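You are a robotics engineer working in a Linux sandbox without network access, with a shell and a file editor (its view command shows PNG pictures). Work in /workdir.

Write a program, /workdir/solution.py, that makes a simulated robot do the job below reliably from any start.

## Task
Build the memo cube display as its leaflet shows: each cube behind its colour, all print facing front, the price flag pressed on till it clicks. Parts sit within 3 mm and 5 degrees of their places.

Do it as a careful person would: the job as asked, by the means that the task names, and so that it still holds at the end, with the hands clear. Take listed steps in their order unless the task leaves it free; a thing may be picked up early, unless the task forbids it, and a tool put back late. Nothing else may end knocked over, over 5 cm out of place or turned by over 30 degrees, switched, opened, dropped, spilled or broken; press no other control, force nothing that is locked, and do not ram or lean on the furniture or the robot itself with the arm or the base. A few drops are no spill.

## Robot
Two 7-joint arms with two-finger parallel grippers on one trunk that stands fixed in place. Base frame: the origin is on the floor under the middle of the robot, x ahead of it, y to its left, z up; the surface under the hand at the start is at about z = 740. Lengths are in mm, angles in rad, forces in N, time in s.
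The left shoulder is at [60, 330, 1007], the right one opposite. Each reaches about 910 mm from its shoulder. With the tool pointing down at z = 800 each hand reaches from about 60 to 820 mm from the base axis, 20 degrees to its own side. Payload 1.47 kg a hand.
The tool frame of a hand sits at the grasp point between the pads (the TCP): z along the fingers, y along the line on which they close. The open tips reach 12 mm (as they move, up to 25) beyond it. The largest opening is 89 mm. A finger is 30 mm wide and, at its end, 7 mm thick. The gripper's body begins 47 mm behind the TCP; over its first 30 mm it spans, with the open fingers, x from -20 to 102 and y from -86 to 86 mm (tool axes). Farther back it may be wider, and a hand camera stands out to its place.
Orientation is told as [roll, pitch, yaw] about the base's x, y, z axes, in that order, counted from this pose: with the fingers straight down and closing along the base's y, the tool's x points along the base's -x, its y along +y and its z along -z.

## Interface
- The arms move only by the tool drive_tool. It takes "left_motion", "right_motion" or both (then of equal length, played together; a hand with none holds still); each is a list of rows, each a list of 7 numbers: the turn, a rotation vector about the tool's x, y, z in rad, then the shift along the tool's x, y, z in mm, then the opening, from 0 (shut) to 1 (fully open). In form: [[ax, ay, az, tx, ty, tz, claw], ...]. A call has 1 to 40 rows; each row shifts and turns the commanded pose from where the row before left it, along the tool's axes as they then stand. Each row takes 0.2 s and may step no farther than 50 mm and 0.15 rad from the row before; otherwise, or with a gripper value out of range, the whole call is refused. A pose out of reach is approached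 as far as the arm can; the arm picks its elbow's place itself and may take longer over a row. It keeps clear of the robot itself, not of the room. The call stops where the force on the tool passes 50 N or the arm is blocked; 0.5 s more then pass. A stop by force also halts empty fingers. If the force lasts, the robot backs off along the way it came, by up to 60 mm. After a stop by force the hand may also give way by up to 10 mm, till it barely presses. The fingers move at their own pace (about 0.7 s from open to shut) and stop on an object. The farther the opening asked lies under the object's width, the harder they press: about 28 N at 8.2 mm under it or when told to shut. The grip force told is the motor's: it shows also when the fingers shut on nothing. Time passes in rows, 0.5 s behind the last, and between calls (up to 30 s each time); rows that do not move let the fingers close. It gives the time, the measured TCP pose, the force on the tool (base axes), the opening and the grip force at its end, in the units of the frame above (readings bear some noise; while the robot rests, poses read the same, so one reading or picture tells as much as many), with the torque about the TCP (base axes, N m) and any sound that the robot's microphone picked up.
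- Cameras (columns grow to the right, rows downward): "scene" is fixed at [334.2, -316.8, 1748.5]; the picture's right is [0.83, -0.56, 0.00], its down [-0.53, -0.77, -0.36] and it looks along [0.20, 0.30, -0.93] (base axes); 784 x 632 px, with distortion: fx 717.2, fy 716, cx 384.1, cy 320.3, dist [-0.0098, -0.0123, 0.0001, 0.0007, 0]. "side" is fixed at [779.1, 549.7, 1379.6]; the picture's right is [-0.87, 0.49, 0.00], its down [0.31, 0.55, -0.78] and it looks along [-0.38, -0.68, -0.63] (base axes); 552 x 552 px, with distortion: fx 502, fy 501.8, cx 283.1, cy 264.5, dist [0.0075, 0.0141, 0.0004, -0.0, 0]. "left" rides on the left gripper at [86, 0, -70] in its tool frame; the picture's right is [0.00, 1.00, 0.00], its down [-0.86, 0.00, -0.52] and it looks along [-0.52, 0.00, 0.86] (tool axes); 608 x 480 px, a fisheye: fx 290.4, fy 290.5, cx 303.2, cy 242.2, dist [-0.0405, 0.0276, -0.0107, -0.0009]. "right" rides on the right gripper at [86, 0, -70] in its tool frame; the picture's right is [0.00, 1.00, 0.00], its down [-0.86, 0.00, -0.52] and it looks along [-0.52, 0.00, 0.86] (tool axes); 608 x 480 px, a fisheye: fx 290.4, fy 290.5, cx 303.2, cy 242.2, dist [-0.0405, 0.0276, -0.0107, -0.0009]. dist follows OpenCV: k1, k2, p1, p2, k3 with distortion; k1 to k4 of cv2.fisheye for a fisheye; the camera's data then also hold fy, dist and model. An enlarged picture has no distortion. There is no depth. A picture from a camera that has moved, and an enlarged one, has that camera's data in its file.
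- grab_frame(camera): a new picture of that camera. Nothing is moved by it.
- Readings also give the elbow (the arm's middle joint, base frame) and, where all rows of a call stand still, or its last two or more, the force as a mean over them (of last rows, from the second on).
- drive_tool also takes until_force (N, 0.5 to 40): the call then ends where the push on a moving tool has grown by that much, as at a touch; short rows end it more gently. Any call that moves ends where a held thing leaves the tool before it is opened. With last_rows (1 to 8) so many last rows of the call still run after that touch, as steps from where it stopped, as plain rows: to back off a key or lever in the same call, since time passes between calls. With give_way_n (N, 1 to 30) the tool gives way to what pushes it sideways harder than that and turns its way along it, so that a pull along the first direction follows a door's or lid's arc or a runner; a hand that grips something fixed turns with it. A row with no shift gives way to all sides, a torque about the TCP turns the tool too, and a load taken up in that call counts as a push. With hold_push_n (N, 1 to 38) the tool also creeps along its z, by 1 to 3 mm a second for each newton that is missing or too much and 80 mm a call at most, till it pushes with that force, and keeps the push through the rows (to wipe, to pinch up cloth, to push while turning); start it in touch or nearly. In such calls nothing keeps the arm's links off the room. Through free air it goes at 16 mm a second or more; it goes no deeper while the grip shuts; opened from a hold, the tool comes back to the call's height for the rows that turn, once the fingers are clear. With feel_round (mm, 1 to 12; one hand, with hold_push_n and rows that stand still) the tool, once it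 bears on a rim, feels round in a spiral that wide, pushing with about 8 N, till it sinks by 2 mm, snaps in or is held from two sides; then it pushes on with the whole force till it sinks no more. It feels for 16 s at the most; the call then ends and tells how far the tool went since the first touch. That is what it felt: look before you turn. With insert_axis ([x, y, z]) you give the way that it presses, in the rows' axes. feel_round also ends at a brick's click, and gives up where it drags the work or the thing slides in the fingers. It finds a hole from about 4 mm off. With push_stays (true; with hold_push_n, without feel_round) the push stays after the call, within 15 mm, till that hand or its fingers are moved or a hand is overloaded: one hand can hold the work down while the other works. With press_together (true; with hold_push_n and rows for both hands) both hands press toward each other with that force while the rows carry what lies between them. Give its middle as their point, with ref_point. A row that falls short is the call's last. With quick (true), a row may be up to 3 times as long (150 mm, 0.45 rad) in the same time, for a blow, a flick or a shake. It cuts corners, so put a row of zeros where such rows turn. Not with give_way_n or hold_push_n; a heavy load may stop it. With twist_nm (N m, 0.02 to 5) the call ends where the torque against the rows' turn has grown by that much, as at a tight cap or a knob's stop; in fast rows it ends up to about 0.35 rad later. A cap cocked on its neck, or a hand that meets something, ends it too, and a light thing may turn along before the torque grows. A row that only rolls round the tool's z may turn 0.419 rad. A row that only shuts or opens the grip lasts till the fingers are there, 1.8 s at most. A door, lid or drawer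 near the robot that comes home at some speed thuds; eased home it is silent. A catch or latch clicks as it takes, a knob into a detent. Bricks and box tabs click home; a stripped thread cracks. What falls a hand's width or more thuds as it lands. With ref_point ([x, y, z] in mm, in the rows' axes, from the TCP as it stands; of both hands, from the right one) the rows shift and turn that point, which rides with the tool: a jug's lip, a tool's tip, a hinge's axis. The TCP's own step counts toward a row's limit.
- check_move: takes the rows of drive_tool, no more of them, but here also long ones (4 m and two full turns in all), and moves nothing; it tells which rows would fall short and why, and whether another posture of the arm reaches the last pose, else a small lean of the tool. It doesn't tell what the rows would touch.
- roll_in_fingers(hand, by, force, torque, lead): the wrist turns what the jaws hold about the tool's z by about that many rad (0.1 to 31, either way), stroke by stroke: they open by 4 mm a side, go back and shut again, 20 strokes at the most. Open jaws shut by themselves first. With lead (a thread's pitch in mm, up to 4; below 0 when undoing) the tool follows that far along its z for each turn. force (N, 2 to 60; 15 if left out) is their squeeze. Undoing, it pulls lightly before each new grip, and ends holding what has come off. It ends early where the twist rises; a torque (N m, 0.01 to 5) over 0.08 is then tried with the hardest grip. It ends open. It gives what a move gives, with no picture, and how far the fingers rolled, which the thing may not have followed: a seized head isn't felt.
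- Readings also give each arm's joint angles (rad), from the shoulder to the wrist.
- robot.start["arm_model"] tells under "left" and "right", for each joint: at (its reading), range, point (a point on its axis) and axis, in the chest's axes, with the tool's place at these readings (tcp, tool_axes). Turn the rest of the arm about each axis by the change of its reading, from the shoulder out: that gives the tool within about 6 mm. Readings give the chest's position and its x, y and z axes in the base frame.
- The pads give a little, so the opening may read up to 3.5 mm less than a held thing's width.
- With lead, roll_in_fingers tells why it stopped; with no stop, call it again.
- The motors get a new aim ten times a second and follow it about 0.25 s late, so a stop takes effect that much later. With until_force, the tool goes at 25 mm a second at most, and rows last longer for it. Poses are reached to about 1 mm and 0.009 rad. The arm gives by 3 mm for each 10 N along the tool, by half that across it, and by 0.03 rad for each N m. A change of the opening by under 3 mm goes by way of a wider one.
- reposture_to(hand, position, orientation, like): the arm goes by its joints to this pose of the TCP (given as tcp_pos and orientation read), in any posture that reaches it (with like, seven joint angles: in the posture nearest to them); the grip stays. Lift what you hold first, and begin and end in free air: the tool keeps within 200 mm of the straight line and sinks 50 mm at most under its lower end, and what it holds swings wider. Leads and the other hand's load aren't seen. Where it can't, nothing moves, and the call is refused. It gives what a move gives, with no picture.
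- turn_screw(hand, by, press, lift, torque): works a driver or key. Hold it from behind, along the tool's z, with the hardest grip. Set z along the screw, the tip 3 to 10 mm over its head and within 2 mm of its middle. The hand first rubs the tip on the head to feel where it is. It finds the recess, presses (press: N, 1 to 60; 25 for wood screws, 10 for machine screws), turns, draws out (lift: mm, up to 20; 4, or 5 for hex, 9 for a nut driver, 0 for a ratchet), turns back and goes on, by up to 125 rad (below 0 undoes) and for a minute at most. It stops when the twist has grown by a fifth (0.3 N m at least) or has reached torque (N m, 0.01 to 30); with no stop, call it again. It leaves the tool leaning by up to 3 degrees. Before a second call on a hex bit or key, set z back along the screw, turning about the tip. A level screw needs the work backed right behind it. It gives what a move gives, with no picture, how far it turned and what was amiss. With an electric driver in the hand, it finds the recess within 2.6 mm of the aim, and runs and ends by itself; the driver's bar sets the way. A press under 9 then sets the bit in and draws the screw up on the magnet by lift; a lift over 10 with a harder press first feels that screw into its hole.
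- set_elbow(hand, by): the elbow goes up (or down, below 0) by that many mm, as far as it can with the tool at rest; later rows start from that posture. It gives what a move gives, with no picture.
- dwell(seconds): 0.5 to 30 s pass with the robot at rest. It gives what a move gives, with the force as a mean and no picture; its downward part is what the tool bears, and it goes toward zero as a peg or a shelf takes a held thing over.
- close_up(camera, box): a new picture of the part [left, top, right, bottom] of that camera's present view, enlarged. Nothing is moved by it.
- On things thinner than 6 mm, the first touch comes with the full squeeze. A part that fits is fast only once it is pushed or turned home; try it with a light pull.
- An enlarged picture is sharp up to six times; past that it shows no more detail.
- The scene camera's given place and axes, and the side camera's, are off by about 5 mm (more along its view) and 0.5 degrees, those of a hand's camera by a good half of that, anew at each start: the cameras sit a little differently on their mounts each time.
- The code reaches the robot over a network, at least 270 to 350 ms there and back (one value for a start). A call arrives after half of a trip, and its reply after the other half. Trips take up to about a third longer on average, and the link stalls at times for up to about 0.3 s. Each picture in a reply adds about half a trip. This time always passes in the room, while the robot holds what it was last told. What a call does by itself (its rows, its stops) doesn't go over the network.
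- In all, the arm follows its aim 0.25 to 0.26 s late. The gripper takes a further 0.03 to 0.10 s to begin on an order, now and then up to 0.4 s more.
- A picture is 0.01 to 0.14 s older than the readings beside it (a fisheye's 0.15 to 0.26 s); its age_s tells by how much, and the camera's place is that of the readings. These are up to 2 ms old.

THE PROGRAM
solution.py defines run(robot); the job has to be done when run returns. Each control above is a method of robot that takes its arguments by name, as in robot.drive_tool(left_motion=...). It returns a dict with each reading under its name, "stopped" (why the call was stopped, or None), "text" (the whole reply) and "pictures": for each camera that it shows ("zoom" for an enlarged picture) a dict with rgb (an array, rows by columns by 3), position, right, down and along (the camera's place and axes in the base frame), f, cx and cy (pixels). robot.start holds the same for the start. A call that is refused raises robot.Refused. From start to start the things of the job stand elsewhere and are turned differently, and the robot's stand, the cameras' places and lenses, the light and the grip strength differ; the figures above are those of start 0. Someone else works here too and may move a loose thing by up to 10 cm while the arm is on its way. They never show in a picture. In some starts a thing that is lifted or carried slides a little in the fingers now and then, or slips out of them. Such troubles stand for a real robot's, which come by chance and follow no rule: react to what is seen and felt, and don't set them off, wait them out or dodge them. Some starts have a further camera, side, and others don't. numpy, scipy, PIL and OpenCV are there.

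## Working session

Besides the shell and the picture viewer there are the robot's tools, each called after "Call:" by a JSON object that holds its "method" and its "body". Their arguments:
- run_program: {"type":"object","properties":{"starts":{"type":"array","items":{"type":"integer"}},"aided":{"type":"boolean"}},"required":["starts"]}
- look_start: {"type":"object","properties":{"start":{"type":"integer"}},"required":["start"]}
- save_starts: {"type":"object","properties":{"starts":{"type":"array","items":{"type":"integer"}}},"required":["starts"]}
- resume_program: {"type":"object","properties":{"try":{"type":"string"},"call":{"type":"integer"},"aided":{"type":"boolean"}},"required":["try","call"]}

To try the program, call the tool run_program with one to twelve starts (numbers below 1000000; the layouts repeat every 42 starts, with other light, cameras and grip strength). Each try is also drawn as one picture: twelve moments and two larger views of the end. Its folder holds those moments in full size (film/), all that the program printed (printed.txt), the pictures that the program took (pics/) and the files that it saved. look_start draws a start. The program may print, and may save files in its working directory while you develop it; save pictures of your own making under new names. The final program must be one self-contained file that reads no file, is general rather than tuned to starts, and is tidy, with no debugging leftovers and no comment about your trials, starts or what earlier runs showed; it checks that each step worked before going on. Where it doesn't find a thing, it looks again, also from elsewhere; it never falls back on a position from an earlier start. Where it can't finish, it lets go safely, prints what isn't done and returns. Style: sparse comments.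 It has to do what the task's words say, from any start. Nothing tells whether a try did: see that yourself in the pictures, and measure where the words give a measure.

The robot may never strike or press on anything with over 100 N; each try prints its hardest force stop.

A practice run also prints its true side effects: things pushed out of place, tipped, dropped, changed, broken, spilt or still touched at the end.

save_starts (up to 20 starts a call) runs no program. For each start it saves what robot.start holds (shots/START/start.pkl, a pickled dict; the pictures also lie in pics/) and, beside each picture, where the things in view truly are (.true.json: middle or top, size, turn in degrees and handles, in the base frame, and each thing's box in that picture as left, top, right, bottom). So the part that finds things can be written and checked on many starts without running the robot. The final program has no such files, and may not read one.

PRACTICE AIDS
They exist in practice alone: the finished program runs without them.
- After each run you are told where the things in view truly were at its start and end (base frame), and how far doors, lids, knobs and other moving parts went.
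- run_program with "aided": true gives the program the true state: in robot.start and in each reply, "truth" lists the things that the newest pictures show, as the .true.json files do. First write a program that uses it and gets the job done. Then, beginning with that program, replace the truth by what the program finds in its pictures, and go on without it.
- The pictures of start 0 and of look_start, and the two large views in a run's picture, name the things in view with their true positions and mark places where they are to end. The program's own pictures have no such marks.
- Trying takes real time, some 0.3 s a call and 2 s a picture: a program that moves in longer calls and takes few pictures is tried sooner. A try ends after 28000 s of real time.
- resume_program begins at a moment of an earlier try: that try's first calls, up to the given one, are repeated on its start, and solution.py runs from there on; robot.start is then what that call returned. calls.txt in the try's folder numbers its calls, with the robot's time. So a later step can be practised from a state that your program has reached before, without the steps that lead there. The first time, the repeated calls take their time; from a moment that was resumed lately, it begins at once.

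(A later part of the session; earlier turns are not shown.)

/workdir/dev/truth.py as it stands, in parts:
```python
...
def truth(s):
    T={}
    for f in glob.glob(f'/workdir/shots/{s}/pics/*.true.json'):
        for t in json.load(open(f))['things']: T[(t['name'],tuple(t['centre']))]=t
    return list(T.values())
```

```bash
cd /workdir && cat src/50_job.py && cat dev/dbg.py dev/build.sh dev/show.py dev/dv.py dev/truth.py
```

```text
# ---------------------------------------------------------------- the job

HOLDER_FLOOR = TABLE + 6
STANDING = (10, 10, 1, 0.5, 0.5, 10)
LEANING = (10, 10, 1, 4, 0.5, 10)


def rest_of(shape):
    return shift(z=HOLDER_FLOOR if shape in HOLDERS else TABLE)


def holder(shape, T):
    return [(HOLDERS[shape], level(T))] if shape in HOLDERS else []


def is_cube(shape):
    return shape in CUBES.values()


def thickness(shape):
    return 51.0 if is_cube(shape) else 3.0


def grips(shape):
    """The ways to hold a part: (cost, the tool's pose in the part's frame)."""
    def hold(x, z, yaw, lean=0.0):
        return tool_at((x, 0, z), yaw, lean) @ shift(z=-fingertip(thickness(shape)))

    if is_cube(shape):
        return [(20 * abs(lean) + (z - 34) / 3, hold(0, z + 8 * abs(lean), yaw, lean))
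                for yaw in (0, PI / 2, PI, -PI / 2) for lean in (0, -0.15, 0.15, -0.3, 0.3) for z in (34, 39)]
    if shape is FENCE:
        ends = [(3 + 10 * lean + abs(x - 99) / 4, hold(x * np.cos(yaw), 13, yaw, -lean))
                for yaw in (0, PI) for x in (99, 104) for lean in (0.2, 0.3, 0.35, 0.4, 0.5)]
        return ends + [(0, hold(x, 14, yaw)) for x in BAYS[1:3] for yaw in (0, PI)]
    depth = {DIVIDER: 14, HEADER: 84, FLAG: 20}[shape]
    return [(20 * abs(lean), hold(0, depth + 16 * abs(lean), yaw, lean))
            for yaw in (0, PI) for lean in (0, -0.15, 0.15, -0.3, 0.3, -0.45, 0.45)]


class Job:
    def __init__(self, robot):
        self.rig = Rig(robot)
        self.left, self.right = self.rig.arms['left'], self.rig.arms['right']
        self.space = None
        self.base, self.placed, self.loose = None, [], []
        self.order = None

    # ---- seeing

    def display(self):
        return [(BASE, self.base)] + [(shape, self.base @ seat) for shape, seat in self.placed]

    def known(self, but=None):
        return [thing for thing in self.display() + self.loose if thing[1] is not but]

    def overview(self):
        for arm in (self.left, self.right):
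            arm.park()
        return self.rig.look('scene')

    def calibrate(self, arm, scene):
        """Fits the arm's camera to the base as seen from several sides; gives the base in this arm's readings."""
        camera, middle = self.rig.cameras[arm.side], apply(self.base, BASE.middle)
        bearing = np.arctan2(*(middle - arm.shoulder)[1::-1])
        views, T = [], self.base
        for yaw, slope, aside in ((0.7, 0.95, 0), (1.7, 1.4, -90), (1.7, 1.4, 90), (2.9, 1.15, 0), (4.1, 1.05, 0)):
            tool = arm.watching(middle, bearing + arm.sign * yaw, slope, 290) @ shift(y=aside)
            arm.travel(arm.within_reach(at_least(shift(x=min(0, middle[0] + 70 - tool[0, 3])) @ tool, HIGH - 15)), HIGH - 15)
            views.append(self.rig.zoom(arm.side, apply(T, BASE.corners), 25))
            if len(views) == 1:
                tries = [search(BASE, T @ turn(z=yaw), views, (25, 25, 0, 0, 0, 5)) for yaw in (0, PI)]
                tries = [fit(BASE, U, views, (9, 9, 5, 1, 1, 5), reach=4) for U in tries]
                dbg('base tries', [round(t[1], 2) for t in tries])
                T = max(tries, key=lambda found: found[1])[0]
        for reach in (6, 1.5):
            T, support = fit(BASE, T, views, (20, 20, 5, 1, 1, 10), reach=reach, cameras=[camera])
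        for view in views: dump(view, 'cal' + arm.side, BASE, T)
        dbg('cal', arm.side, T[:3, 3].round(1), np.degrees(rotvec(T)).round(2), round(support, 2), camera.mount[:3, 3].round(1))
        if support < 0.7:
            raise Trouble('the base was not found')
        return T

    def prepare(self):
        scene = self.overview()
        self.base = locate(scene, BASE, rest_of(BASE))[0][1]
        for arm in (self.right, self.left):
            T = self.calibrate(self.use(arm), scene)
            if arm is self.right:
                self.base = raised(T, TABLE - T[2, 3])
            arm.bias = self.base[:3, 3] - T[:3, 3]
            arm.aim = shift(*arm.bias) @ arm.aim
        scene = self.overview()
        close = [self.rig.zoom('scene', apply(self.base, BASE.corners), 40)]
        seen = search(BASE, self.base, close, (28, 28, 0, 0, 0, 2))
        close[0].camera.mount = inv(close[0].stated) @ self.base @ inv(seen) @ close[0].pose
        for reach in (4, 1.5):
            support = fit(BASE, self.base, close, [0] * 6, reach=reach, cameras=[close[0].camera])[1]
        dbg('scene cal', round(support, 2))
        dump(scene, 'scene')
        self.survey(scene)

    def survey(self, scene):
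        self.loose = []
        for shape in (*CUBES.values(), HEADER, FENCE, FLAG, DIVIDER):
            missing = (3 if shape is DIVIDER else 1) - sum(placed is shape for placed, _ in self.placed)
            found = locate(scene, shape, rest_of(shape), self.known())[:missing] if missing else []
            self.loose += [(shape, T) for score, T in found if score > 0.5]
            dbg('survey', shape.name, [(round(s, 2), err(self.rig, shape, T)) for s, T in found], quiet=True)

    def measure(self, shape, T, views, others, span=6.0):
        turning = 100 * span / shape.radius
        T = search(shape, T, views, (span, span, 0, 0, 0, min(turning, 12)), others + holder(shape, T))
        return fit(shape, T, views, LEANING if shape in HOLDERS else STANDING, others + holder(shape, T))

    def inspect(self, arm, shape, guess):
        """Looks at a loose part from both sides; gives its pose, facing the right way."""
        others = [thing for thing in self.known(guess) if not (thing[0] is shape and shape is DIVIDER)]
        tools = [at_least(guess @ hold, HIGH) for cost, hold in grips(shape) if cost == 0]
        tool = min(tools, key=lambda T: self.strain(arm, T))
        if shape is HEADER:
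            tool = raised(tool, 60)
        T, views, wides = guess, [], []
        arm.opening = 0.0
        for aside in (-150, 150):
            arm.travel(arm.within_reach(tool @ shift(y=aside)))
            wide = self.rig.look(arm.side)
            dump(wide, 'wide')
            if not views:
                found = [f for f in locate(wide, shape, rest_of(shape), others, T[:3, 3]) if f[0] > 0.55]
                dbg('near', shape.name, [(round(s, 2), err(self.rig, shape, U)) for s, U in found[:4]])
                if not found:
                    raise Trouble(f'the {shape.name} is not where it was')
                T = max(found, key=lambda f: f[0] - norm(f[1][:2, 3] - guess[:2, 3]) / 200)[1]
            wides.append(wide)
            views.append(self.rig.zoom(arm.side, apply(T, shape.corners)))
        T, support = self.measure(shape, T, views, others)
        others += holder(shape, T)
        T, support = fit(shape, facing(shape, T, views, others), views, LEANING, others)
        dbg('inspect', shape.name, round(support, 2), err(self.rig, shape, T))
        for view in views: dump(view, 'inspect', shape, T)
        if shape is FENCE:
            self.order = patch_colours(T, views, others)
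        for i, (other, U) in enumerate(self.loose):
            if U is guess:
                self.loose[i] = shape, T
            elif norm(U[:2, 3] - T[:2, 3]) < 130:
                V, support = self.measure(other, U, wides, self.known(U))
                dbg('  neighbour', other.name, round(support, 2), err(self.rig, other, V))
                self.loose[i] = other, V
        self.space = FreeSpace([*wides, self.rig.look('scene')], self.known())
        return T, views

    def find_base(self, arm, held=()):
        """Measures the base afresh with the arm's camera."""
        others = self.display()[1:] + list(held)
        view = self.rig.zoom(arm.side, apply(self.base, BASE.corners))
        T = search(BASE, self.base, [view], (4, 4, 0, 0, 0, 2), others)
        T, support = fit(BASE, T, [view], (5, 5, 1, 0.3, 0.3, 3), others)
        dbg('base', round(support, 2), delta(self.base, T))
        dump(view, 'base', BASE, T)
        self.base = T

    # ---- choosing a grip

    def strain(self, arm, tool):
        joint = arm.last_joint(tool)[0]
        return 12 * max(0, abs(joint) - 2.75) + max(0, 25 - arm.spare_reach(tool)) / 5

    def crowding(self, tool, width, things, unknown=True):
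        """A penalty for how near the hand comes to the other things."""
        hand = hand_shape(round(width))
        points = apply(tool, np.vstack([hand.skin, hand.points[::2]]))
        points = points[points[:, 2] < 900]
        away = points[:, 2] - TABLE + 5
        if unknown and len(points):
            away = np.minimum(away, self.space.room(points) + 2)
        for shape, T in things:
            local = apply(inv(T), points)
            near = ((local > shape.low - 9) & (local < shape.high + 9)).all(1)
            if near.any():
                away[near] = np.minimum(away[near], shape.depths(local[near]).min(1) + 1)
        return (np.clip(9 - away, 0, 9) ** 3).sum() / 400

    def choose(self, shape, T, seat):
        goal, options = self.base @ seat, []
        for arm, (cost, hold) in itertools.product((self.left, self.right), grips(shape)):
            if abs(hold[1, 1]) > 0.9 and min(arm.spare_reach(raised(U @ hold, 40)) for U in (T, goal)) > 3:
                cost += self.strain(arm, T @ hold) + self.strain(arm, goal @ hold) + (arm is not self.nearest(T))
                cost += self.crowding(T @ hold, thickness(shape) + 10, self.known(T))
                cost += self.crowding(raised(goal @ hold, 20 * (shape is FENCE)), thickness(shape) + 8, self.display()[1:], False)
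                options.append((cost, arm, hold))
        options.sort(key=lambda o: o[0])
        dbg('options', [(round(c, 1), a.side[0], h[:3, 3].round().tolist(), round(heading(h), 1)) for c, a, h in options[:3]])
        if not options:
            raise Trouble(f'no hand can take the {shape.name}')
        return options[0][1:]

    def nearest(self, T):
        return self.left if T[1, 3] > 30 else self.right

    def use(self, arm):
        (self.left if arm is self.right else self.right).park()
        return arm

    # ---- handling

    def pick(self, arm, shape, T, hold, views):
        """Grips the part and lifts it; gives its pose in the hand."""
        was, others = T, self.known(T) + holder(shape, T)
        arm.opening = thickness(shape) + 10
        arm.travel(arm.within_reach(raised(T @ hold, 85)))
        view = self.rig.zoom(arm.side, apply(T, shape.corners))
        T, support = fit(shape, search(shape, T, [view], (3, 3, 0, 0, 0, 2), others), [view], (2, 2, 0.3, 0.5, 0.3, 2), others)
        dbg('hover', round(support, 2), delta(was, T))
        dump(view, 'hover', shape, T)
        tool = level(T) @ hold
        arm.settle(raised(tool, shape.high[2] - hold[2, 3] + 36), [(0, 0, 20)])
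        if not arm.line(shift(z=tool[2, 3] - arm.pose[2, 3]) @ arm.aim, 3.0, until_force=4):
            raise Trouble(f'the hand met something on its way to the {shape.name}')
        arm.grip(max(0.0, thickness(shape) - 12))
        dbg('grip', arm.width, arm.reading('grasp_force'), arm.reading('ft_force'), delta(tool, arm.pose))
        if abs(arm.width - thickness(shape) + 0.5) > (4 if is_cube(shape) else 1.5):
            raise Trouble(f'the {shape.name} is not in the fingers')
        held = inv(arm.pose) @ level(T)
        held[1, 3] = (inv(hold))[1, 3]
        self.loose = [thing for thing in self.loose if thing[1] is not was]
        arm.line(raised(arm.aim, 25), 5.0)
        return held

    def in_hand(self, arm, shape, held):
        tool = arm.pose
        T = tool @ held
        near = apply(T, shape.corners)
        view = self.rig.zoom(arm.side, near, 6)
        slack = (2, 2, 2, 1.5, 2, 2) if is_cube(shape) else (0.5, 1.5, 0.5, 1, 0.5, 1.5)
        frame = T @ shift(*apply(inv(held), (0, 0, 15)))
        T, support = fit(shape, search(shape, T, [view], (0, 3, 0, 0, 0, 2), frame=frame), [view], slack, frame=frame)
        dbg('in hand', round(support, 2), delta(tool @ held, T), err(self.rig, shape, T))
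        dump(view, 'held', shape, T)
        return inv(tool) @ T

    def insert(self, arm, shape, held, seat, entry):
        foot = apply(held, [(x, 0, 0) for x in (shape.low[0], shape.high[0])])

        def height():
            return apply(inv(self.base @ seat), apply(arm.pose, foot))[:, 2].max()

        arm.settle(self.base @ seat @ shift(z=entry + 3) @ inv(held), foot)
        arm.line(raised(arm.aim, -9), 1.0, until_force=4)
        dbg('peck', round(height() - entry, 1), delta(self.base @ seat, arm.pose @ held))
        if height() > entry - 3.5:
            arm.drive([arm.aim] * 2, hold_push_n=6, feel_round=4, insert_axis=[float(v) for v in -arm.aim[2, :3]])
            dbg('feel', delta(self.base @ seat, arm.pose @ held), self.rig.readings['stopped'], arm.reading('ft_force'), tail(self.rig))
        for _ in range(2):
            if height() > 1.2:
                arm.line(raised(arm.aim, -height() - 4), 1.5, until_force=25 if shape is FLAG else 6)
                dbg('down', delta(self.base @ seat, arm.pose @ held), tail(self.rig))

    def insert_fence(self, arm, held, seat, entry):
        side = np.sign(inv(held)[0, 3])
        far, near = (-side * 111, 0, 0), (side * 111, 0, 0)
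        goal = self.base @ seat

        def tool(far_z, near_z, far_y=0.0, near_y=0.0):
            return goal @ pose((0, (far_y + near_y) / 2, entry + (far_z + near_z) / 2),
                               (0, side * (far_z - near_z) / 222, side * (near_y - far_y) / 222)) @ inv(held)

        def state(name):
            dbg(name, (apply(inv(goal) @ arm.pose @ held, [far, near]) - [far, near] - UP * entry).round(1).tolist(),
                (arm.reading('ft_force') - force) @ goal[:3, :3], (arm.reading('ft_torque') - torque) @ goal[:3, :3])

        arm.settle(tool(4, 16), [apply(held, far)])
        fix = arm.aim @ inv(tool(4, 16))
        force, torque = arm.reading('ft_force'), arm.reading('ft_torque')
        state('above')
        for depth, ys in ((-3, [0] * 3), (-3, [0.5, 1, 1.5, 2, 2, 1.5, 1, 0.5, 0, -0.5, -1, -1.5, -2, -2, -1.5, -1, -0.5, 0, 0])):
            arm.drive([fix @ tool(depth, depth + 12, y, y) for y in ys])
            state('far')
        arm.drive([fix @ tool(-z, 12 - z) for z in (4, 5, 6, 7, 8, 9, 9)])
        state('far deep')
        arm.drive([fix @ tool(-9, z) for z in (2, 1, 0, -1, -2, -2)])
        state('near')
        arm.drive([fix @ tool(-9, -2, 0, y) for y in [0.5, 1, 1.5, 2, 2, 1.5, 1, 0.5, 0, -0.5, -1, -1.5, -2, -2, -1.5, -1, -0.5, 0, 0]])
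        state('near swept')
        arm.drive([fix @ tool(-9, z) for z in (-3, -4, -5, -5)])
        state('near deep')

    def mount(self, shape, seat, entry):
        guess = next(T for s, T in self.loose if s is shape)
        dbg('====', shape.name, round(self.rig.readings['time_s']))
        T, views = self.inspect(self.use(self.nearest(guess)), shape, guess)
        arm, hold = self.choose(shape, T, seat)
        held = self.pick(self.use(arm), shape, T, hold, views)
        arm.travel(self.base @ seat @ shift(z=entry + 25) @ inv(held))
        held = self.in_hand(arm, shape, held)
        self.find_base(arm, [(shape, arm.pose @ held)])
        if shape is FENCE:
            self.insert_fence(arm, held, seat, entry)
        else:
            self.insert(arm, shape, held, seat, entry)
        arm.grip(thickness(shape) + 8)
        arm.line(raised(arm.aim, 80), 20.0)
        dump(self.rig.zoom(arm.side, apply(self.base, BASE.corners)), 'after', shape, self.base @ seat)
        dbg('placed', err(self.rig, shape, self.base @ seat))
        self.placed.append((shape, seat))

    def build(self):
        self.prepare()
        for x in (-PITCH, 0, PITCH):
            self.mount(DIVIDER, pose((x, np.mean(SLOT_Y), SLOT_FLOOR), (0, 0, -PI / 2)), RIM - SLOT_FLOOR)
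        self.mount(FENCE, shift(0, FENCE_Y, FLOOR), RIM - FLOOR)
        for colour, x in zip(self.order, BAYS):
            self.mount(CUBES[colour], shift(x, (FENCE_Y + 1.5 + BACK_Y) / 2, FLOOR), SLOT_FLOOR + 33 - FLOOR)
        self.mount(HEADER, shift(0, HEADER_Y, SLOT_FLOOR), RIM - SLOT_FLOOR)
        self.mount(FLAG, shift(TAB_X, HEADER_Y, SLOT_FLOOR + HEADER_TOP), 10.0)
        self.overview()


def level(T):
    return pose(T[:3, 3], (0, 0, yaw_of(T)))


def run(robot):
    job = Job(robot)
    try:
        job.build()
    except Trouble as trouble:
        print('not finished:', trouble)


# ---- development only
import pickle, time
_n = [0]
_log = []
def dbg(*a, quiet=False):
    line = ' '.join(str(x) for x in a).replace('np.float64', '').replace('np.float32', '')
    if not _log: np.set_printoptions(precision=2, suppress=True, linewidth=200)
    _log.append(line)
    if LIVE:
        with open('log.txt', 'a') as f: f.write(f'[{_calls[0]}] ' + line + '\n')
    elif not quiet: print(line)
LIVE = False
_calls = [0]
def dump(view, name, shape=None, T=None):
    if not LIVE: return
    _n[0] += 1
    pickle.dump({'rgb': view.rgb, 'camera': view.camera.name, 'stated': view.stated, 'focal': view.focal, 'centre': view.centre, 'model': view.model,
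                 'dist': view.dist, 'mount': view.camera.mount, 'wood': view.camera.wood, 'shape': shape and shape.name, 'T': T,
                 'blockers': [(s.name, round(2 * abs(s.pieces[0][:, 1]).min()), U, g) for s, U, g in view.blockers]}, open(f'v{_calls[0]:03d}_{_n[0]:03d}_{name}.pkl', 'wb'))
def delta(A, B):
    D = inv(A) @ B
    return f'{D[:3, 3].round(2)} {np.degrees(rotvec(D)).round(2)}'
_NAMES = {'base': 'display base', 'divider': 'divider', 'fence': 'front fence', 'header': 'header board', 'flag': 'price flag'}
def err(rig, shape, T):
    ts = [t for t in rig.readings.get('truth') or () if t['name'] == _NAMES.get(shape.name, 'memo cube')]
    c = apply(T, shape.middle)
    if not ts: return f'at {c.round().tolist()} {np.degrees(yaw_of(T)):.0f}'
    t = min(ts, key=lambda t: norm(np.array(t['centre']) - c))
    a = np.degrees(wrap(yaw_of(T) - np.radians(t['yaw'] - (90 if shape is DIVIDER else 0))))
    return f"err {(c - t['centre']).round(1).tolist()} {a:.0f} tilt {t['tilt']}"
_call = Rig.call
def _counted(self, name, **k):
    _calls[0] += 1
    return _call(self, name, **k)
Rig.call = _counted
_run = run
def run(robot):
    global LIVE
    LIVE = True
    try:
        _run(robot)
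    finally:
        print('calls', _calls[0], 'cpu', round(time.process_time()))
def tail(rig):
    return ' | '.join(l[:200] for l in rig.readings['text'].split('\n') if not l.startswith(('left', 'right', 'chest', 'time_s', 'truth')))
#!/bin/bash
# build.sh [extra]: joins the parts for practice; build.sh final: without the practice lines
cd /workdir; cat src/[0-9]*.py dev/dbg.py > dev/sol.py
if [ "$1" == final ]; then cat src/[0-9]*.py | grep -vE '^\s*(for view in views: )?(dbg|dump)\(' > solution.py; else cat dev/sol.py $@ > solution.py; fi
python3 -m py_compile solution.py; rm -rf __pycache__
from dv import *
SH={s.name:s for s in (BASE,DIVIDER,FENCE,HEADER,FLAG,*CUBES.values())}
def one(f,size=480):
    v=ld(f); d=pickle.load(open(f,'rb')); sc=size/max(v.width,v.height)
    gain=110/np.exp(v.camera.wood.mean())
    im=draw(v,[(SH[d['shape']],d['T'])] if d['shape'] else [],gain,sc)
    cv2.putText(im,f.split('/')[-1][:-4],(4,14),0,0.5,(0,0,255),1); return im
if __name__=='__main__':
    fs=sys.argv[2:]; size=int(sys.argv[1]); tile([one(f,size) for f in fs],min(len(fs),max(2,1950//size)))
import pickle,sys,json,glob,time
from sol import *
from truth import truth
np.set_printoptions(precision=2,suppress=True,linewidth=170)
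def cams(s):
    d=pickle.load(open(f'/workdir/shots/{s}/start.pkl','rb'))
    return {k:Camera(k,p) for k,p in d['pictures'].items()}
def tp(s,name):
    return [pose((*t['centre'][:2], t['foot_top_z'][0]), (0, 0, np.radians(t['yaw']))) for t in truth(s) if t['name']==name]
def lv(f,cam): return View(pickle.load(open(f,'rb'))['pic'],cam)
def draw(view,things,gain=1.3,sc=1):
    im=np.clip(view.rgb[:,:,::-1]*gain,0,255).astype(np.uint8)
    im=cv2.resize(im,None,fx=sc,fy=sc,interpolation=cv2.INTER_CUBIC if sc>1 else cv2.INTER_AREA)
    for s,T in things:
        o=Outline(view,s,T,[t for t in things if t[1] is not T])
        for p in o.pixels: cv2.circle(im,tuple(np.round(((p+.5)*sc-.5)*8).astype(int)),6,(0,255,0),-1,cv2.LINE_AA,3)
    return im
def tile(ims,cols,out='out/a.png'):
    H=max(i.shape[0] for i in ims);W=max(i.shape[1] for i in ims)
    ims=[np.pad(i,((0,H-i.shape[0]),(0,W-i.shape[1]),(0,0))) for i in ims]
    while len(ims)%cols: ims.append(np.zeros_like(ims[0]))
    cv2.imwrite(out,np.vstack([np.hstack(ims[i:i+cols]) for i in range(0,len(ims),cols)]))
def ld(f,C=None):
    d=pickle.load(open(f,'rb')); v=View.__new__(View)
    v.__dict__.update({k:d[k] for k in('rgb','stated','focal','centre','model','dist')})
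    if C is None:
        v.camera=Camera.__new__(Camera); v.camera.__dict__.update(name=d['camera'],mount=d['mount'],wood=d['wood'])
    else: v.camera=C[d['camera']]
    v.height,v.width=v.rgb.shape[:2]; v._smooth={}
    v.blockers=[((fingers_shape if n=='fingers' else hand_shape)(w),T,g) for n,w,T,g in d['blockers']]
    return v
import json,glob,numpy as np
def truth(s):
    T={}
    for f in glob.glob(f'/workdir/shots/{s}/pics/*.true.json'):
        for t in json.load(open(f))['things']: T[(t['name'],tuple(t['centre']))]=t
    return list(T.values())
```

```bash
cd /workdir && ls runs runs/011* | head -120 && grep -vE "settle|  at |survey|near |neighbour" runs/011_start0/log.txt | cut -c1-230
```

```text
runs:
002_start1
005_start0
006_start0
007_start0
008_start0
009_start0
009_start13
009_start19
009_start29
009_start38
009_start7
010_start0
011_start0

runs/011_start0:
calls.txt
film
film.png
log.txt
pics
printed.txt
solution.py
v015_001_calright.pkl
v015_002_calright.pkl
v015_003_calright.pkl
v015_004_calright.pkl
v015_005_calright.pkl
v027_006_calleft.pkl
v027_007_calleft.pkl
v027_008_calleft.pkl
v027_009_calleft.pkl
v027_010_calleft.pkl
v030_011_scene.pkl
v033_012_wide.pkl
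v037_013_wide.pkl
v038_014_inspect.pkl
v038_015_inspect.pkl
v041_016_hover.pkl
v048_017_held.pkl
v049_018_base.pkl
v056_019_after.pkl
v058_020_wide.pkl
v061_021_wide.pkl
v062_022_inspect.pkl
v062_023_inspect.pkl
v065_024_hover.pkl
v071_025_held.pkl
v072_026_base.pkl
v081_027_after.pkl
v083_028_wide.pkl
v086_029_wide.pkl
v087_030_inspect.pkl
v087_031_inspect.pkl
v090_032_hover.pkl
v099_033_held.pkl
v100_034_base.pkl
v109_035_after.pkl
v112_036_wide.pkl
v115_037_wide.pkl
v116_038_inspect.pkl
v116_039_inspect.pkl
v119_040_hover.pkl
v127_041_held.pkl
v128_042_base.pkl
v141_043_after.pkl
v145_044_wide.pkl
v148_045_wide.pkl
v149_046_inspect.pkl
v149_047_inspect.pkl
v152_048_hover.pkl
v161_049_held.pkl
v162_050_base.pkl
v173_051_after.pkl
v176_052_wide.pkl
v179_053_wide.pkl
v180_054_inspect.pkl
v180_055_inspect.pkl
v183_056_hover.pkl
v192_057_held.pkl
v193_058_base.pkl
v201_059_after.pkl
v203_060_wide.pkl
v206_061_wide.pkl
v207_062_inspect.pkl
v207_063_inspect.pkl
v210_064_hover.pkl
v217_065_held.pkl
v218_066_base.pkl
v226_067_after.pkl
v228_068_wide.pkl
v231_069_wide.pkl
v232_070_inspect.pkl
v232_071_inspect.pkl
v235_072_hover.pkl
[2]   elbow 178 [ 0.3  -0.34 -0.14  2.27 -0.05  1.21 -2.96]
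[5]   elbow 75 [-0.46 -0.6  -0.15  2.25 -0.08  1.48 -2.52]
[7] base tries [(0.96), (0.41)]
[15] cal right [488.  -97.4 739.4] [ -0.05  -0.04 104.02] 0.9 [ 0.7 -0.4  1.4]
[17]   elbow -135 [-0.19 -0.64 -0.33  2.25 -0.19  1.51 -2.39]
[19] base tries [(0.96), (0.41)]
[27] cal left [489.8 -96.2 739.5] [ -0.11  -0.03 104.09] 0.89 [1.2 1.4 0.2]
[30] scene cal 0.93
[30] ==== divider 68
[31]   elbow 144 [-0.45 -0.59 -0.15  2.24 -0.09  1.49 -2.51]
[35]   elbow 71 [ 0.29  0.53  0.29  1.41 -0.16  1.23  0.37]
[38] facing divider [0.03 0.29]
[38] inspect divider 0.95 err [-0.4, -1.6, 0.7] 0 tilt 0
[39] options [((4.2), 'r', [0.0, 0.0, 39.0], (3.1)), ((6.5), 'r', [4.0, 0.0, 41.0], (-0.0)), ((7.2), 'r', [4.0, -0.0, 41.0], (3.1))]
[41] hover 0.97 [-0.5  -0.63 -0.08] [-0.08 -0.06  0.17]
[45] grip 3.1 24.5 [ 0.   0.7 -0.1] [ 0.49  0.14 -0.67] [ 0.23  0.23 -0.33]
[48] in hand 0.97 [-1.96 -1.9   0.67] [0.22 0.01 0.39] err [-0.6, -1.6, 0.7] 1 tilt 0
[49] base 0.95 [-0.29  0.35 -0.16] [-0.02 -0.02  0.  ]
[52] peck 0.7 [ 0.98  0.68 27.65] [ 0.27  0.15 -0.05]
[53] feel [-7.52 -9.92  0.96] [ 0.15  0.03 -0.97] None [2.4 3.9 5.9] the right tool went since the first touch: [-4.9, -11.5, 0.0]
[56] placed err [4.2, 9.1, 0.3] 1 tilt 0
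[56] ==== divider 143
[62] facing divider [0.02 0.23]
[62] inspect divider 0.85 err [-1.0, -1.3, 0.7] -1 tilt 4
[63] options [((4.7), 'r', [0.0, 0.0, 39.0], (3.1)), ((7.7), 'r', [-4.0, 0.0, 41.0], (3.1)), ((7.7), 'r', [4.0, -0.0, 41.0], (3.1))]
[65] hover 0.95 [-0.58 -0.25 -0.07] [ 0.26 -0.03  0.25]
[68] grip 2.8 25.5 [-0.8 -0.4 -0.7] [0.11 0.35 0.73] [ 0.23 -0.   -0.14]
[71] in hand 0.82 [ 0.18 -1.33 -0.9 ] [0.19 0.22 0.2 ] err [1.1, -1.2, -1.5] 0 tilt 0
[72] base 0.62 [-0.39  4.67  0.16] [-0.   -0.01 -1.72]
[75] peck -0.7 [ 0.24  1.   26.21] [-0.06  0.08  0.17]
[76] feel [ 0.04  2.92 25.71] [-0.06  0.53  0.17] None [-0.7 -0.2  6. ] the right tool went since the first touch: [-0.5, 1.7, -0.1]
[77] down [-0.39  2.25 26.01] [-0.06  0.19  0.17] stopped in row 4 (right hand): the force on the tool changed by as much as was asked; the commanded pose now lies on the row's line, as far along as the tool got
[78] down [-0.05  2.38 26.01] [-0.06  0.19  0.17] stopped in row 4 (right hand): the force on the tool changed by as much as was asked; the commanded pose now lies on the row's line, as far along as the tool got
[81] placed err [-2.6, -3.9, -15.5] 0 tilt 24
[81] ==== divider 204
[87] facing divider [0.03 0.34]
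[87] inspect divider 0.89 err [-0.5, -0.9, 0.7] -0 tilt 0
[88] options [((3.0), 'r', [4.0, 0.0, 41.0], (-0.0)), ((3.2), 'r', [0.0, 0.0, 39.0], (3.1)), ((5.1), 'r', [0.0, 0.0, 39.0], (-0.0))]
[90] hover 0.98 [ 0.05  0.   -0.13] [-0.19  0.02 -0.28]
[96] grip 2.9 25.4 [ 0.2 -0.2  0.5] [0.41 0.87 0.65] [ 0.14 -0.06  0.22]
[99] in hand 0.99 [-1.16 -1.22 -0.64] [-0.24 -0.08 -0.73] err [-0.1, -0.7, -0.3] -1 tilt 0
[100] base 0.67 [ 0.26 -0.52  0.39] [0.   0.03 0.01]
[103] peck -0.9 [ 0.09 -0.09 26.1 ] [ 0.17 -0.06  0.01]
[104] feel [ 1.37  0.18 25.81] [ 0.22  0.06 -0.28] None [0.  0.8 5. ] the right tool went since the first touch: [0.9, 0.3, -0.1]
[105] down [ 0.59 -0.58 25.23] [ 0.11  0.23 -0.15] stopped in row 4 (right hand): the force on the tool changed by as much as was asked; the commanded pose now lies on the row's line, as far along as the tool got
[106] down [ 1.3  -1.55 24.93] [ 0.11  0.23 -0.26] stopped in row 4 (right hand): the force on the tool changed by as much as was asked; the commanded pose now lies on the row's line, as far along as the tool got
[109] placed err [-4.0, -0.2, -14.1] -1 tilt 23
[109] ==== fence 264
[110]   elbow 89 [ 0.17  0.36  0.45  1.8  -0.1   1.15 -2.71]
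[116] facing fence [0.38 0.2 ]
[116] inspect fence 0.95 err [-0.6, -1.5, 0.4] -0 tilt 0
[116] patches (0, 1, 2, 3) [[0.2, 1.03, 0.62, 0.85], [0.73, 0.13, 0.31, 0.67], [0.24, 0.6, 0.19, 0.66], [0.76, 0.95, 0.79, 0.18]]
[117] options [((7.1), 'r', [109.0, 0.0, 36.0], (-0.0)), ((7.8), 'r', [113.0, 0.0, 36.0], (-0.0)), ((8.0), 'r', [111.0, 0.0, 35.0], (-0.0))]
[119] hover 0.82 [ 0.42 -0.05  0.01] [-0.14  0.    0.19]
[124] grip 2.5 25.5 [-0.5 -0.9  0.3] [ 0.29 -0.09 -0.11] [ 0.25 -0.11  0.08]
[127] in hand 0.99 [0.   1.31 0.01] [ 0.13  0.   -0.04] err [-1.3, -0.1, 0.9] -0 tilt 0
[128] base 0.86 [-0.92  0.19 -0.06] [ 0.02  0.03 -0.01]
[132] above [[0.4, 0.8, 3.4], [0.1, 0.1, 15.4]] [0. 0. 0.] [0. 0. 0.]
[133] far [[-0.0, 1.6, -3.3], [-0.4, 0.9, 8.7]] [-0.31 -0.03  0.5 ] [ 0.03 -0.05  0.05]
[134] far [[0.1, 2.0, -3.3], [-0.2, 1.8, 8.7]] [-0.38  0.59  0.5 ] [0.01 0.01 0.03]
[135] far deep [[0.7, 0.2, -7.1], [0.4, 0.2, 3.9]] [-1.14 -0.98  3.2 ] [0.   0.14 0.13]
[141] placed err [-2.6, 0.1, -15.6] 0 tilt 4
[141] ==== yellow cube 322
[143]   elbow -196 [-0.38 -0.59 -0.21  2.24 -0.11  1.48 -2.48]
[149] facing yellow cube [-0.15 -0.23 -0.38 -0.22]
[149] inspect yellow cube 0.66 err [-0.7, -0.7, -0.9] -0 tilt 0
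[150] options [((0.0), 'l', [0.0, 0.0, 57.0], (-0.0)), ((1.7), 'l', [0.0, 0.0, 62.0], (-0.0)), ((3.0), 'l', [3.0, 0.0, 58.0], (-0.0))]
[152] hover 0.98 [ 0.58  0.35 -0.53] [ 0.76 -0.13  0.01]
[158] grip 50.8 28.4 [ 0.8 -0.1 -0.4] [-0.32  0.42 -0.63] [-0.06  0.29 -0.01]
[161] in hand 0.95 [ 0.58 -1.29  0.06] [ 0.06 -0.88  0.11] err [-0.5, 0.3, -1.6] 0 tilt 0
[162] base 0.5 [ 0.07 -0.2  -0.06] [ 0.01 -0.09  0.05]
[167] peck -1.3 [-0.36 -0.39 28.69] [0.22 0.08 0.15]
[168] feel [ 0.22 -0.38 27.4 ] [-0.17 -0.04  2.45] None [ 1.4 -0.8  5.8] the left tool went since the first touch: [-0.6, 0.6, -1.2]
[169] down [ 0.01  0.45 26.09] [-0.12 -0.09  1.47] stopped in row 6 (left hand): the force on the tool changed by as much as was asked; the commanded pose now lies on the row's line, as far along as the tool got
[170] down [ 0.18  1.23 26.29] [-0.12 -0.09  1.47] stopped in row 6 (left hand): the force on the tool changed by as much as was asked; the commanded pose now lies on the row's line, as far along as the tool got
[173] placed err [-3.8, 8.8, -10.8] 0 tilt 45
[173] ==== blue cube 390
[174] travel short left [690. 217. 945.] ((8.101852736086489), (0.016009918653052718)) -0.4 [ 0.15  0.66  0.04  1.17 -0.02  1.31 -0.42] None
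[180] facing blue cube [-0.55 -0.56 -0.26 -0.55]
[180] inspect blue cube 0.8 err [-1.5, -1.2, -1.2] -0 tilt 0
[181] options [((0.8), 'l', [0.0, 0.0, 57.0], (3.1)), ((1.6), 'l', [0.0, 0.0, 57.0], (-0.0)), ((2.6), 'r', [0.0, 0.0, 57.0], (-0.0))]
[183] hover 0.99 [-0.84  0.61 -0.26] [0.26 0.39 0.09]
[189] grip 50.5 28.4 [0.  0.2 0.3] [0.06 0.8  0.1 ] [0.29 0.   0.01]
[192] in hand 1.0 [-0.4  -0.76  0.87] [-0.22  0.34 -0.31] err [-0.8, -2.5, -1.6] -0 tilt 0
[193] base 0.69 [ 0.55  0.67 -0.33] [0.01 0.04 0.03]
[196] peck -4.6 [-1.26 -0.78 25.39] [ 0.05 -0.05 -0.07]
[197] down [-1.16 -0.58 25.39] [ 0.05 -0.11 -0.07] stopped in row 4 (left hand): the force on the tool changed by as much as was asked; the commanded pose now lies on the row's line, as far along as the tool got
[198] down [-1.19 -0.27 25.49] [ 0.05 -0.11 -0.07] stopped in row 6 (left hand): the force on the tool changed by as much as was asked; the commanded pose now lies on the row's line, as far along as the tool got
[201] placed err [-4.4, 1.6, -18.1] 1 tilt 24
[201] ==== green cube 440
[207] facing green cube [-0.41 -0.27 -0.64 -0.27]
[207] inspect green cube 0.71 err [-0.5, -1.2, -0.7] 89 tilt 0
[208] options [((0.2), 'l', [0.0, 0.0, 57.0], (-0.0)), ((1.9), 'l', [0.0, 0.0, 62.0], (-0.0)), ((2.1), 'r', [0.0, 0.0, 57.0], (-0.0))]
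[210] hover 0.99 [ 1.27  0.29 -0.85] [ 0.23 -0.35  0.07]
[214] grip 50.8 27.9 [-0.8  1.1  0.2] [ 0.09 -0.18 -0.3 ] [-0.17  0.   -0.25]
[217] in hand 0.91 [ 0.9  -1.46 -0.17] [ 0.42 -0.74  0.53] err [-0.6, 0.7, -2.1] 90 tilt 0
[218] base 0.71 [ 0.43 -0.5   0.01] [ 0.   -0.    0.01]
[221] peck -5.9 [-0.02 -0.6  24.04] [ 0.17  0.07 -0.11]
[222] down [-0.83  0.45 22.73] [ 0.28  0.36 -0.29] stopped in row 5 (left hand): the force on the tool changed by as much as was asked; the commanded pose now lies on the row's line, as far along as the tool got
[223] down [-0.34 -0.67  9.05] [-0.29  0.08  0.29] stopped in row 13 (left hand): the force on the tool changed by as much as was asked; the commanded pose now lies on the row's line, as far along as the tool got
[226] placed err [-0.9, -0.6, -3.0] 88 tilt 0
[226] ==== pink cube 485
[232] facing pink cube [-0.49 -0.52 -0.21 -0.52]
[232] inspect pink cube 0.67 err [0.1, -1.7, -0.9] 1 tilt 0
[233] options [((0.0), 'l', [0.0, 0.0, 57.0], (-0.0)), ((0.0), 'l', [0.0, 0.0, 57.0], (3.1)), ((1.0), 'r', [0.0, 0.0, 57.0], (-0.0))]
[235] hover 0.81 [ 0.63 -0.71 -0.71] [-0.08  0.07 -0.4 ]
[240] grip 39.2 0.1 [ 0.5 -0.1 -0.3] [0.92 0.44 0.25] [-0.17 -0.29  0.06]
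```

View /workdir/start0/pics/000_scene.png

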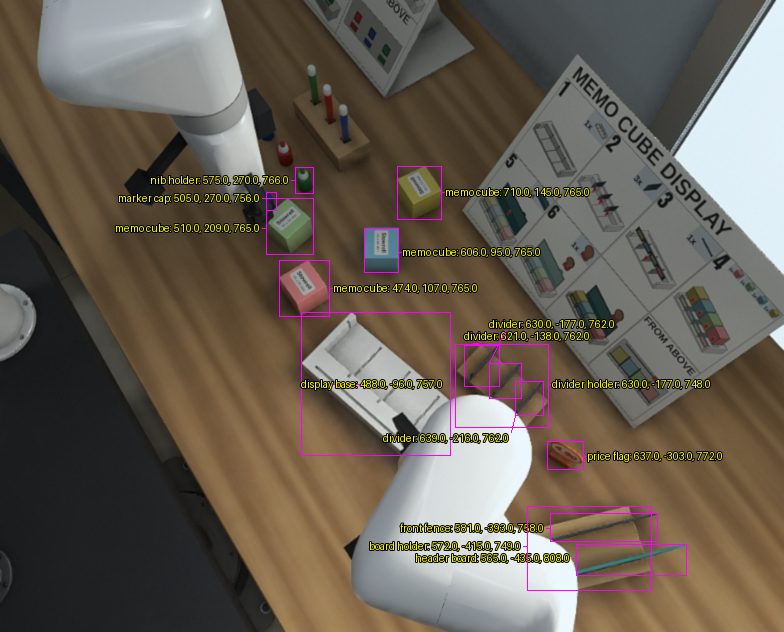

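View /workdir/start0/pics/000_side.png

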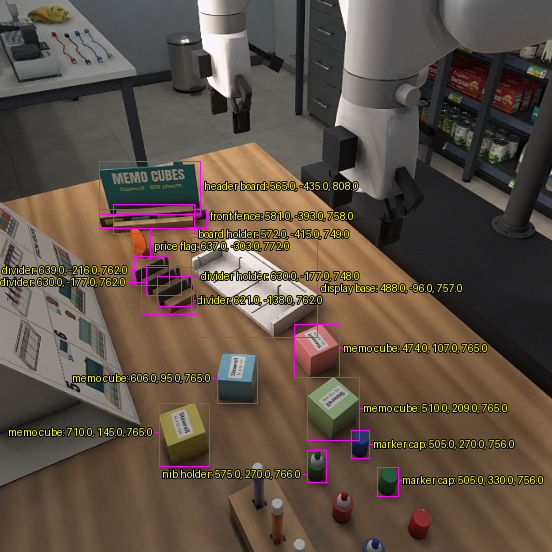

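```bash
cd /workdir/dev && cat > s2.py <<'E'
from truth import truth
import numpy as np
for s in range(42):
    T=truth(s)
    def g(n): return [t for t in T if t['name']==n]
    f=lambda n:' '.join('(%4d,%4d,%4d)'%(*t['centre'][:2],t['yaw']) for t in g(n)[:1])
    print(s,'base',f('display base'),'dh',f('divider holder'),'bh',f('board holder'),'flag',f('price flag'),'cubes',' '.join('(%d,%d)'%tuple(t['centre'][:2]) for t in g('memo cube')))
E
python3 s2.py; cat ../runs/011_start0/printed.txt | cut -c1-400 | head -40; sed -n 50,56p ../runs/011_start0/calls.txt | cut -c1-300
```

```text
0 base ( 488, -96, 104) dh ( 630,-177, -77) bh ( 572,-415, 159) flag ( 637,-303, -69) cubes (710,145) (606,95) (510,209) (474,107)
1 base ( 464, -62,  25) dh  bh  flag ( 492,-203,-108) cubes (682,242) (672,81) (598,129) (457,154)
2 base ( 401,-105,-107) dh ( 654,-159, -80) bh ( 669,-348,-167) flag ( 564, -77, -43) cubes (669,262) (661,84) (427,180) (480,83)
3 base ( 476,-144,  -6) dh ( 554,  14, -89) bh ( 531,-398,-146) flag ( 467,-257,-113) cubes (610,176) (640,26) (460,162) (379,47)
4 base ( 523,  33, 166) dh ( 710, -32, -83) bh ( 662,-296, 168) flag ( 636,-111, -66) cubes (654,293) (741,140) (492,294) (623,200)
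5 base ( 405,-174, -73) dh  bh ( 658,-388,-174) flag ( 572,-148,  78) cubes (690,133) (609,28) (545,166) (529,3)
6 base ( 466, -43, -65) dh  bh  flag ( 641,-188,-109) cubes (696,212) (683,113) (388,233) (497,170)
7 base ( 460,  19,-169) dh  bh ( 520,-234, 150) flag ( 651,-101, 144) cubes (612,309) (619,204) (538,311) (446,144)
8 base ( 530,   0,-104) dh  bh ( 481,-299, 147) flag ( 593,-170,-108) cubes (632,279) (693,164) (424,279) (547,239)
9 base ( 560,   1, -92) dh ( 729, -53, -79) bh ( 659,-289, 178) flag ( 578,-203, -54) cubes (688,288) (705,152) (434,167) (610,181)
10 base ( 405,-143, -94) dh ( 684,-112, -73) bh ( 672,-401, 155) flag ( 613,-239,-118) cubes (618,124) (587,-81) (597,35) (514,83)
11 base ( 439,-108, -28) dh  bh  flag ( 641,-271, -88) cubes (619,188) (635,54) (418,188) (447,83)
12 base ( 468, -19, -32) dh  bh ( 547,-277,-178) flag ( 640,-164, -72) cubes (630,265) (604,146) (404,176) (505,139)
13 base ( 445, -91,  19) dh  bh  flag ( 546,-241,  23) cubes (754,162) (660,113) (482,184) (552,101)
14 base ( 459, -53,  26) dh  bh  flag ( 591,-273, -56) cubes (735,154) (639,38) (469,156) (553,94)
15 base ( 429,-129, -92) dh ( 668,   8,-129) bh ( 614,-317, 163) flag ( 592,-134, -49) cubes (739,213) (642,119) (483,314) (474,93)
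16 base ( 452, -69, 166) dh  bh ( 565,-358,-180) flag ( 535,-260,-100) cubes (703,61) (579,97) (457,203) (497,79)
17 base ( 498, -86,-100) dh  bh  flag ( 567,-269, -36) cubes (689,205) (634,92) (498,178) (526,87)
18 base ( 369,-135, -64) dh  bh ( 576,-351,-170) flag ( 613, -97, -37) cubes (587,121) (539,-93) (382,77) (596,-7)
19 base ( 473, -96,-115) dh  bh ( 547,-393, 147) flag ( 423,-268,-103) cubes (692,215) (630,65) (458,201) (444,87)
20 base ( 469,  -2, -22) dh  bh ( 525,-260, 179) flag ( 445,-159,  73) cubes (590,213) (677,89) (408,166) (506,170)
21 base ( 491, -45, 172) dh  bh  flag ( 543,-237, -81) cubes (682,240) (649,118) (545,225) (457,77)
22 base ( 443,  46,  48) dh ( 637, -57,-102) bh ( 614,-242,-164) flag ( 466,-132, -48) cubes (693,356) (645,220) (410,266) (500,264)
23 base ( 500, -40, -85) dh  bh  flag ( 662,-195,  56) cubes (702,251) (643,145) (492,227) (446,151)
24 base ( 452, -37, -32) dh  bh ( 663,-321, 147) flag ( 459,-202,-121) cubes (721,153) (674,67) (641,257) (431,141)
25 base ( 456,   1, 132) dh ( 690,   4,-119) bh  flag ( 709,-148, -92) cubes (743,303) (710,142) (657,302) (526,179)
26 base ( 508, -50, 176) dh  bh ( 673,-409,-155) flag ( 540,-251, 133) cubes (692,212) (644,78) (498,166) (488,70)
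27 base ( 443, -13, 165) dh  bh  flag ( 443,-149, -67) cubes (678,258) (623,123) (381,178) (482,146)
28 base ( 478, -38, 102) dh  bh ( 666,-224, 141) flag ( 524,-207, -75) cubes (712,197) (670,97) (604,238) (439,150)
29 base ( 608,   5, -89) dh  bh ( 621,-309,-168) flag ( 497,-144, -69) cubes (734,231) (720,151) (630,295) (478,131)
30 base ( 528, -72,-168) dh ( 716, -76, -82) bh ( 554,-323, 158) flag ( 641,-227,  -2) cubes (726,215) (675,57) (448,151) (608,139)
31 base ( 439, -34,  11) dh  bh  flag ( 615,-256, 140) cubes (712,239) (695,110) (472,130) (564,117)
32 base ( 410, -41,-165) dh  bh  flag ( 575,-181, -69) cubes (611,260) (696,167) (381,117) (542,170)
33 base ( 439,-104,  11) dh ( 679, -56, -75) bh ( 716,-318,-155) flag ( 633,-167, -57) cubes (662,253) (542,57) (618,154) (426,43)
34 base ( 510, -24, 174) dh  bh ( 554,-362,-172) flag ( 606,-160,  92) cubes (753,235) (737,59) (599,256) (455,112)
35 base ( 487, -20,  -5) dh ( 634,-164, -94) bh ( 549,-334, 159) flag ( 418,-169, -95) cubes (644,234) (667,128) (425,130) (529,121)
36 base ( 453,  44, -51) dh ( 716,  50,-114) bh ( 601,-253,-164) flag ( 642, -83,-133) cubes (736,300) (640,174) (464,237) (633,267)
37 base ( 488, -96, -74) dh  bh  flag ( 685,-156,-104) cubes (728,88) (648,77) (486,191) (457,94)
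38 base ( 552,-165,  86) dh  bh  flag ( 436,-226, 136) cubes (784,74) (666,-1) (462,52) (540,28)
39 base ( 435, -45, -75) dh ( 692,  -4, -84) bh ( 583,-315,-175) flag ( 618, -62,  69) cubes (684,306) (599,94) (427,241) (565,230)
40 base ( 526, -13,  -6) dh  bh  flag ( 628,-148, -83) cubes (661,221) (728,68) (519,210) (456,110)
41 base ( 484,  10, -15) dh ( 690, -87, -79) bh ( 526,-289, 149) flag ( 538,-142,  54) cubes (656,306) (678,136) (508,274) (441,141)
not finished: the pink cube is not in the fingers
calls 240 cpu 30
50 118.7 s drive_tool
51 119.8 s drive_tool
52 122.0 s drive_tool
53 139.5 s drive_tool
54 141.1 s drive_tool
55 142.8 s drive_tool
56 143.1 s close_up
```

```bash
cd /workdir && python3 dev/show.py 480 runs/011_start0/v232_07*.pkl runs/011_start0/v235_072_hover.pkl runs/011_start0/v210_064_hover.pkl runs/011_start0/v207*.pkl runs/011_start0/v217_065_held.pkl runs/011_start0/v218*.pkl
```

```text
(no output)
```

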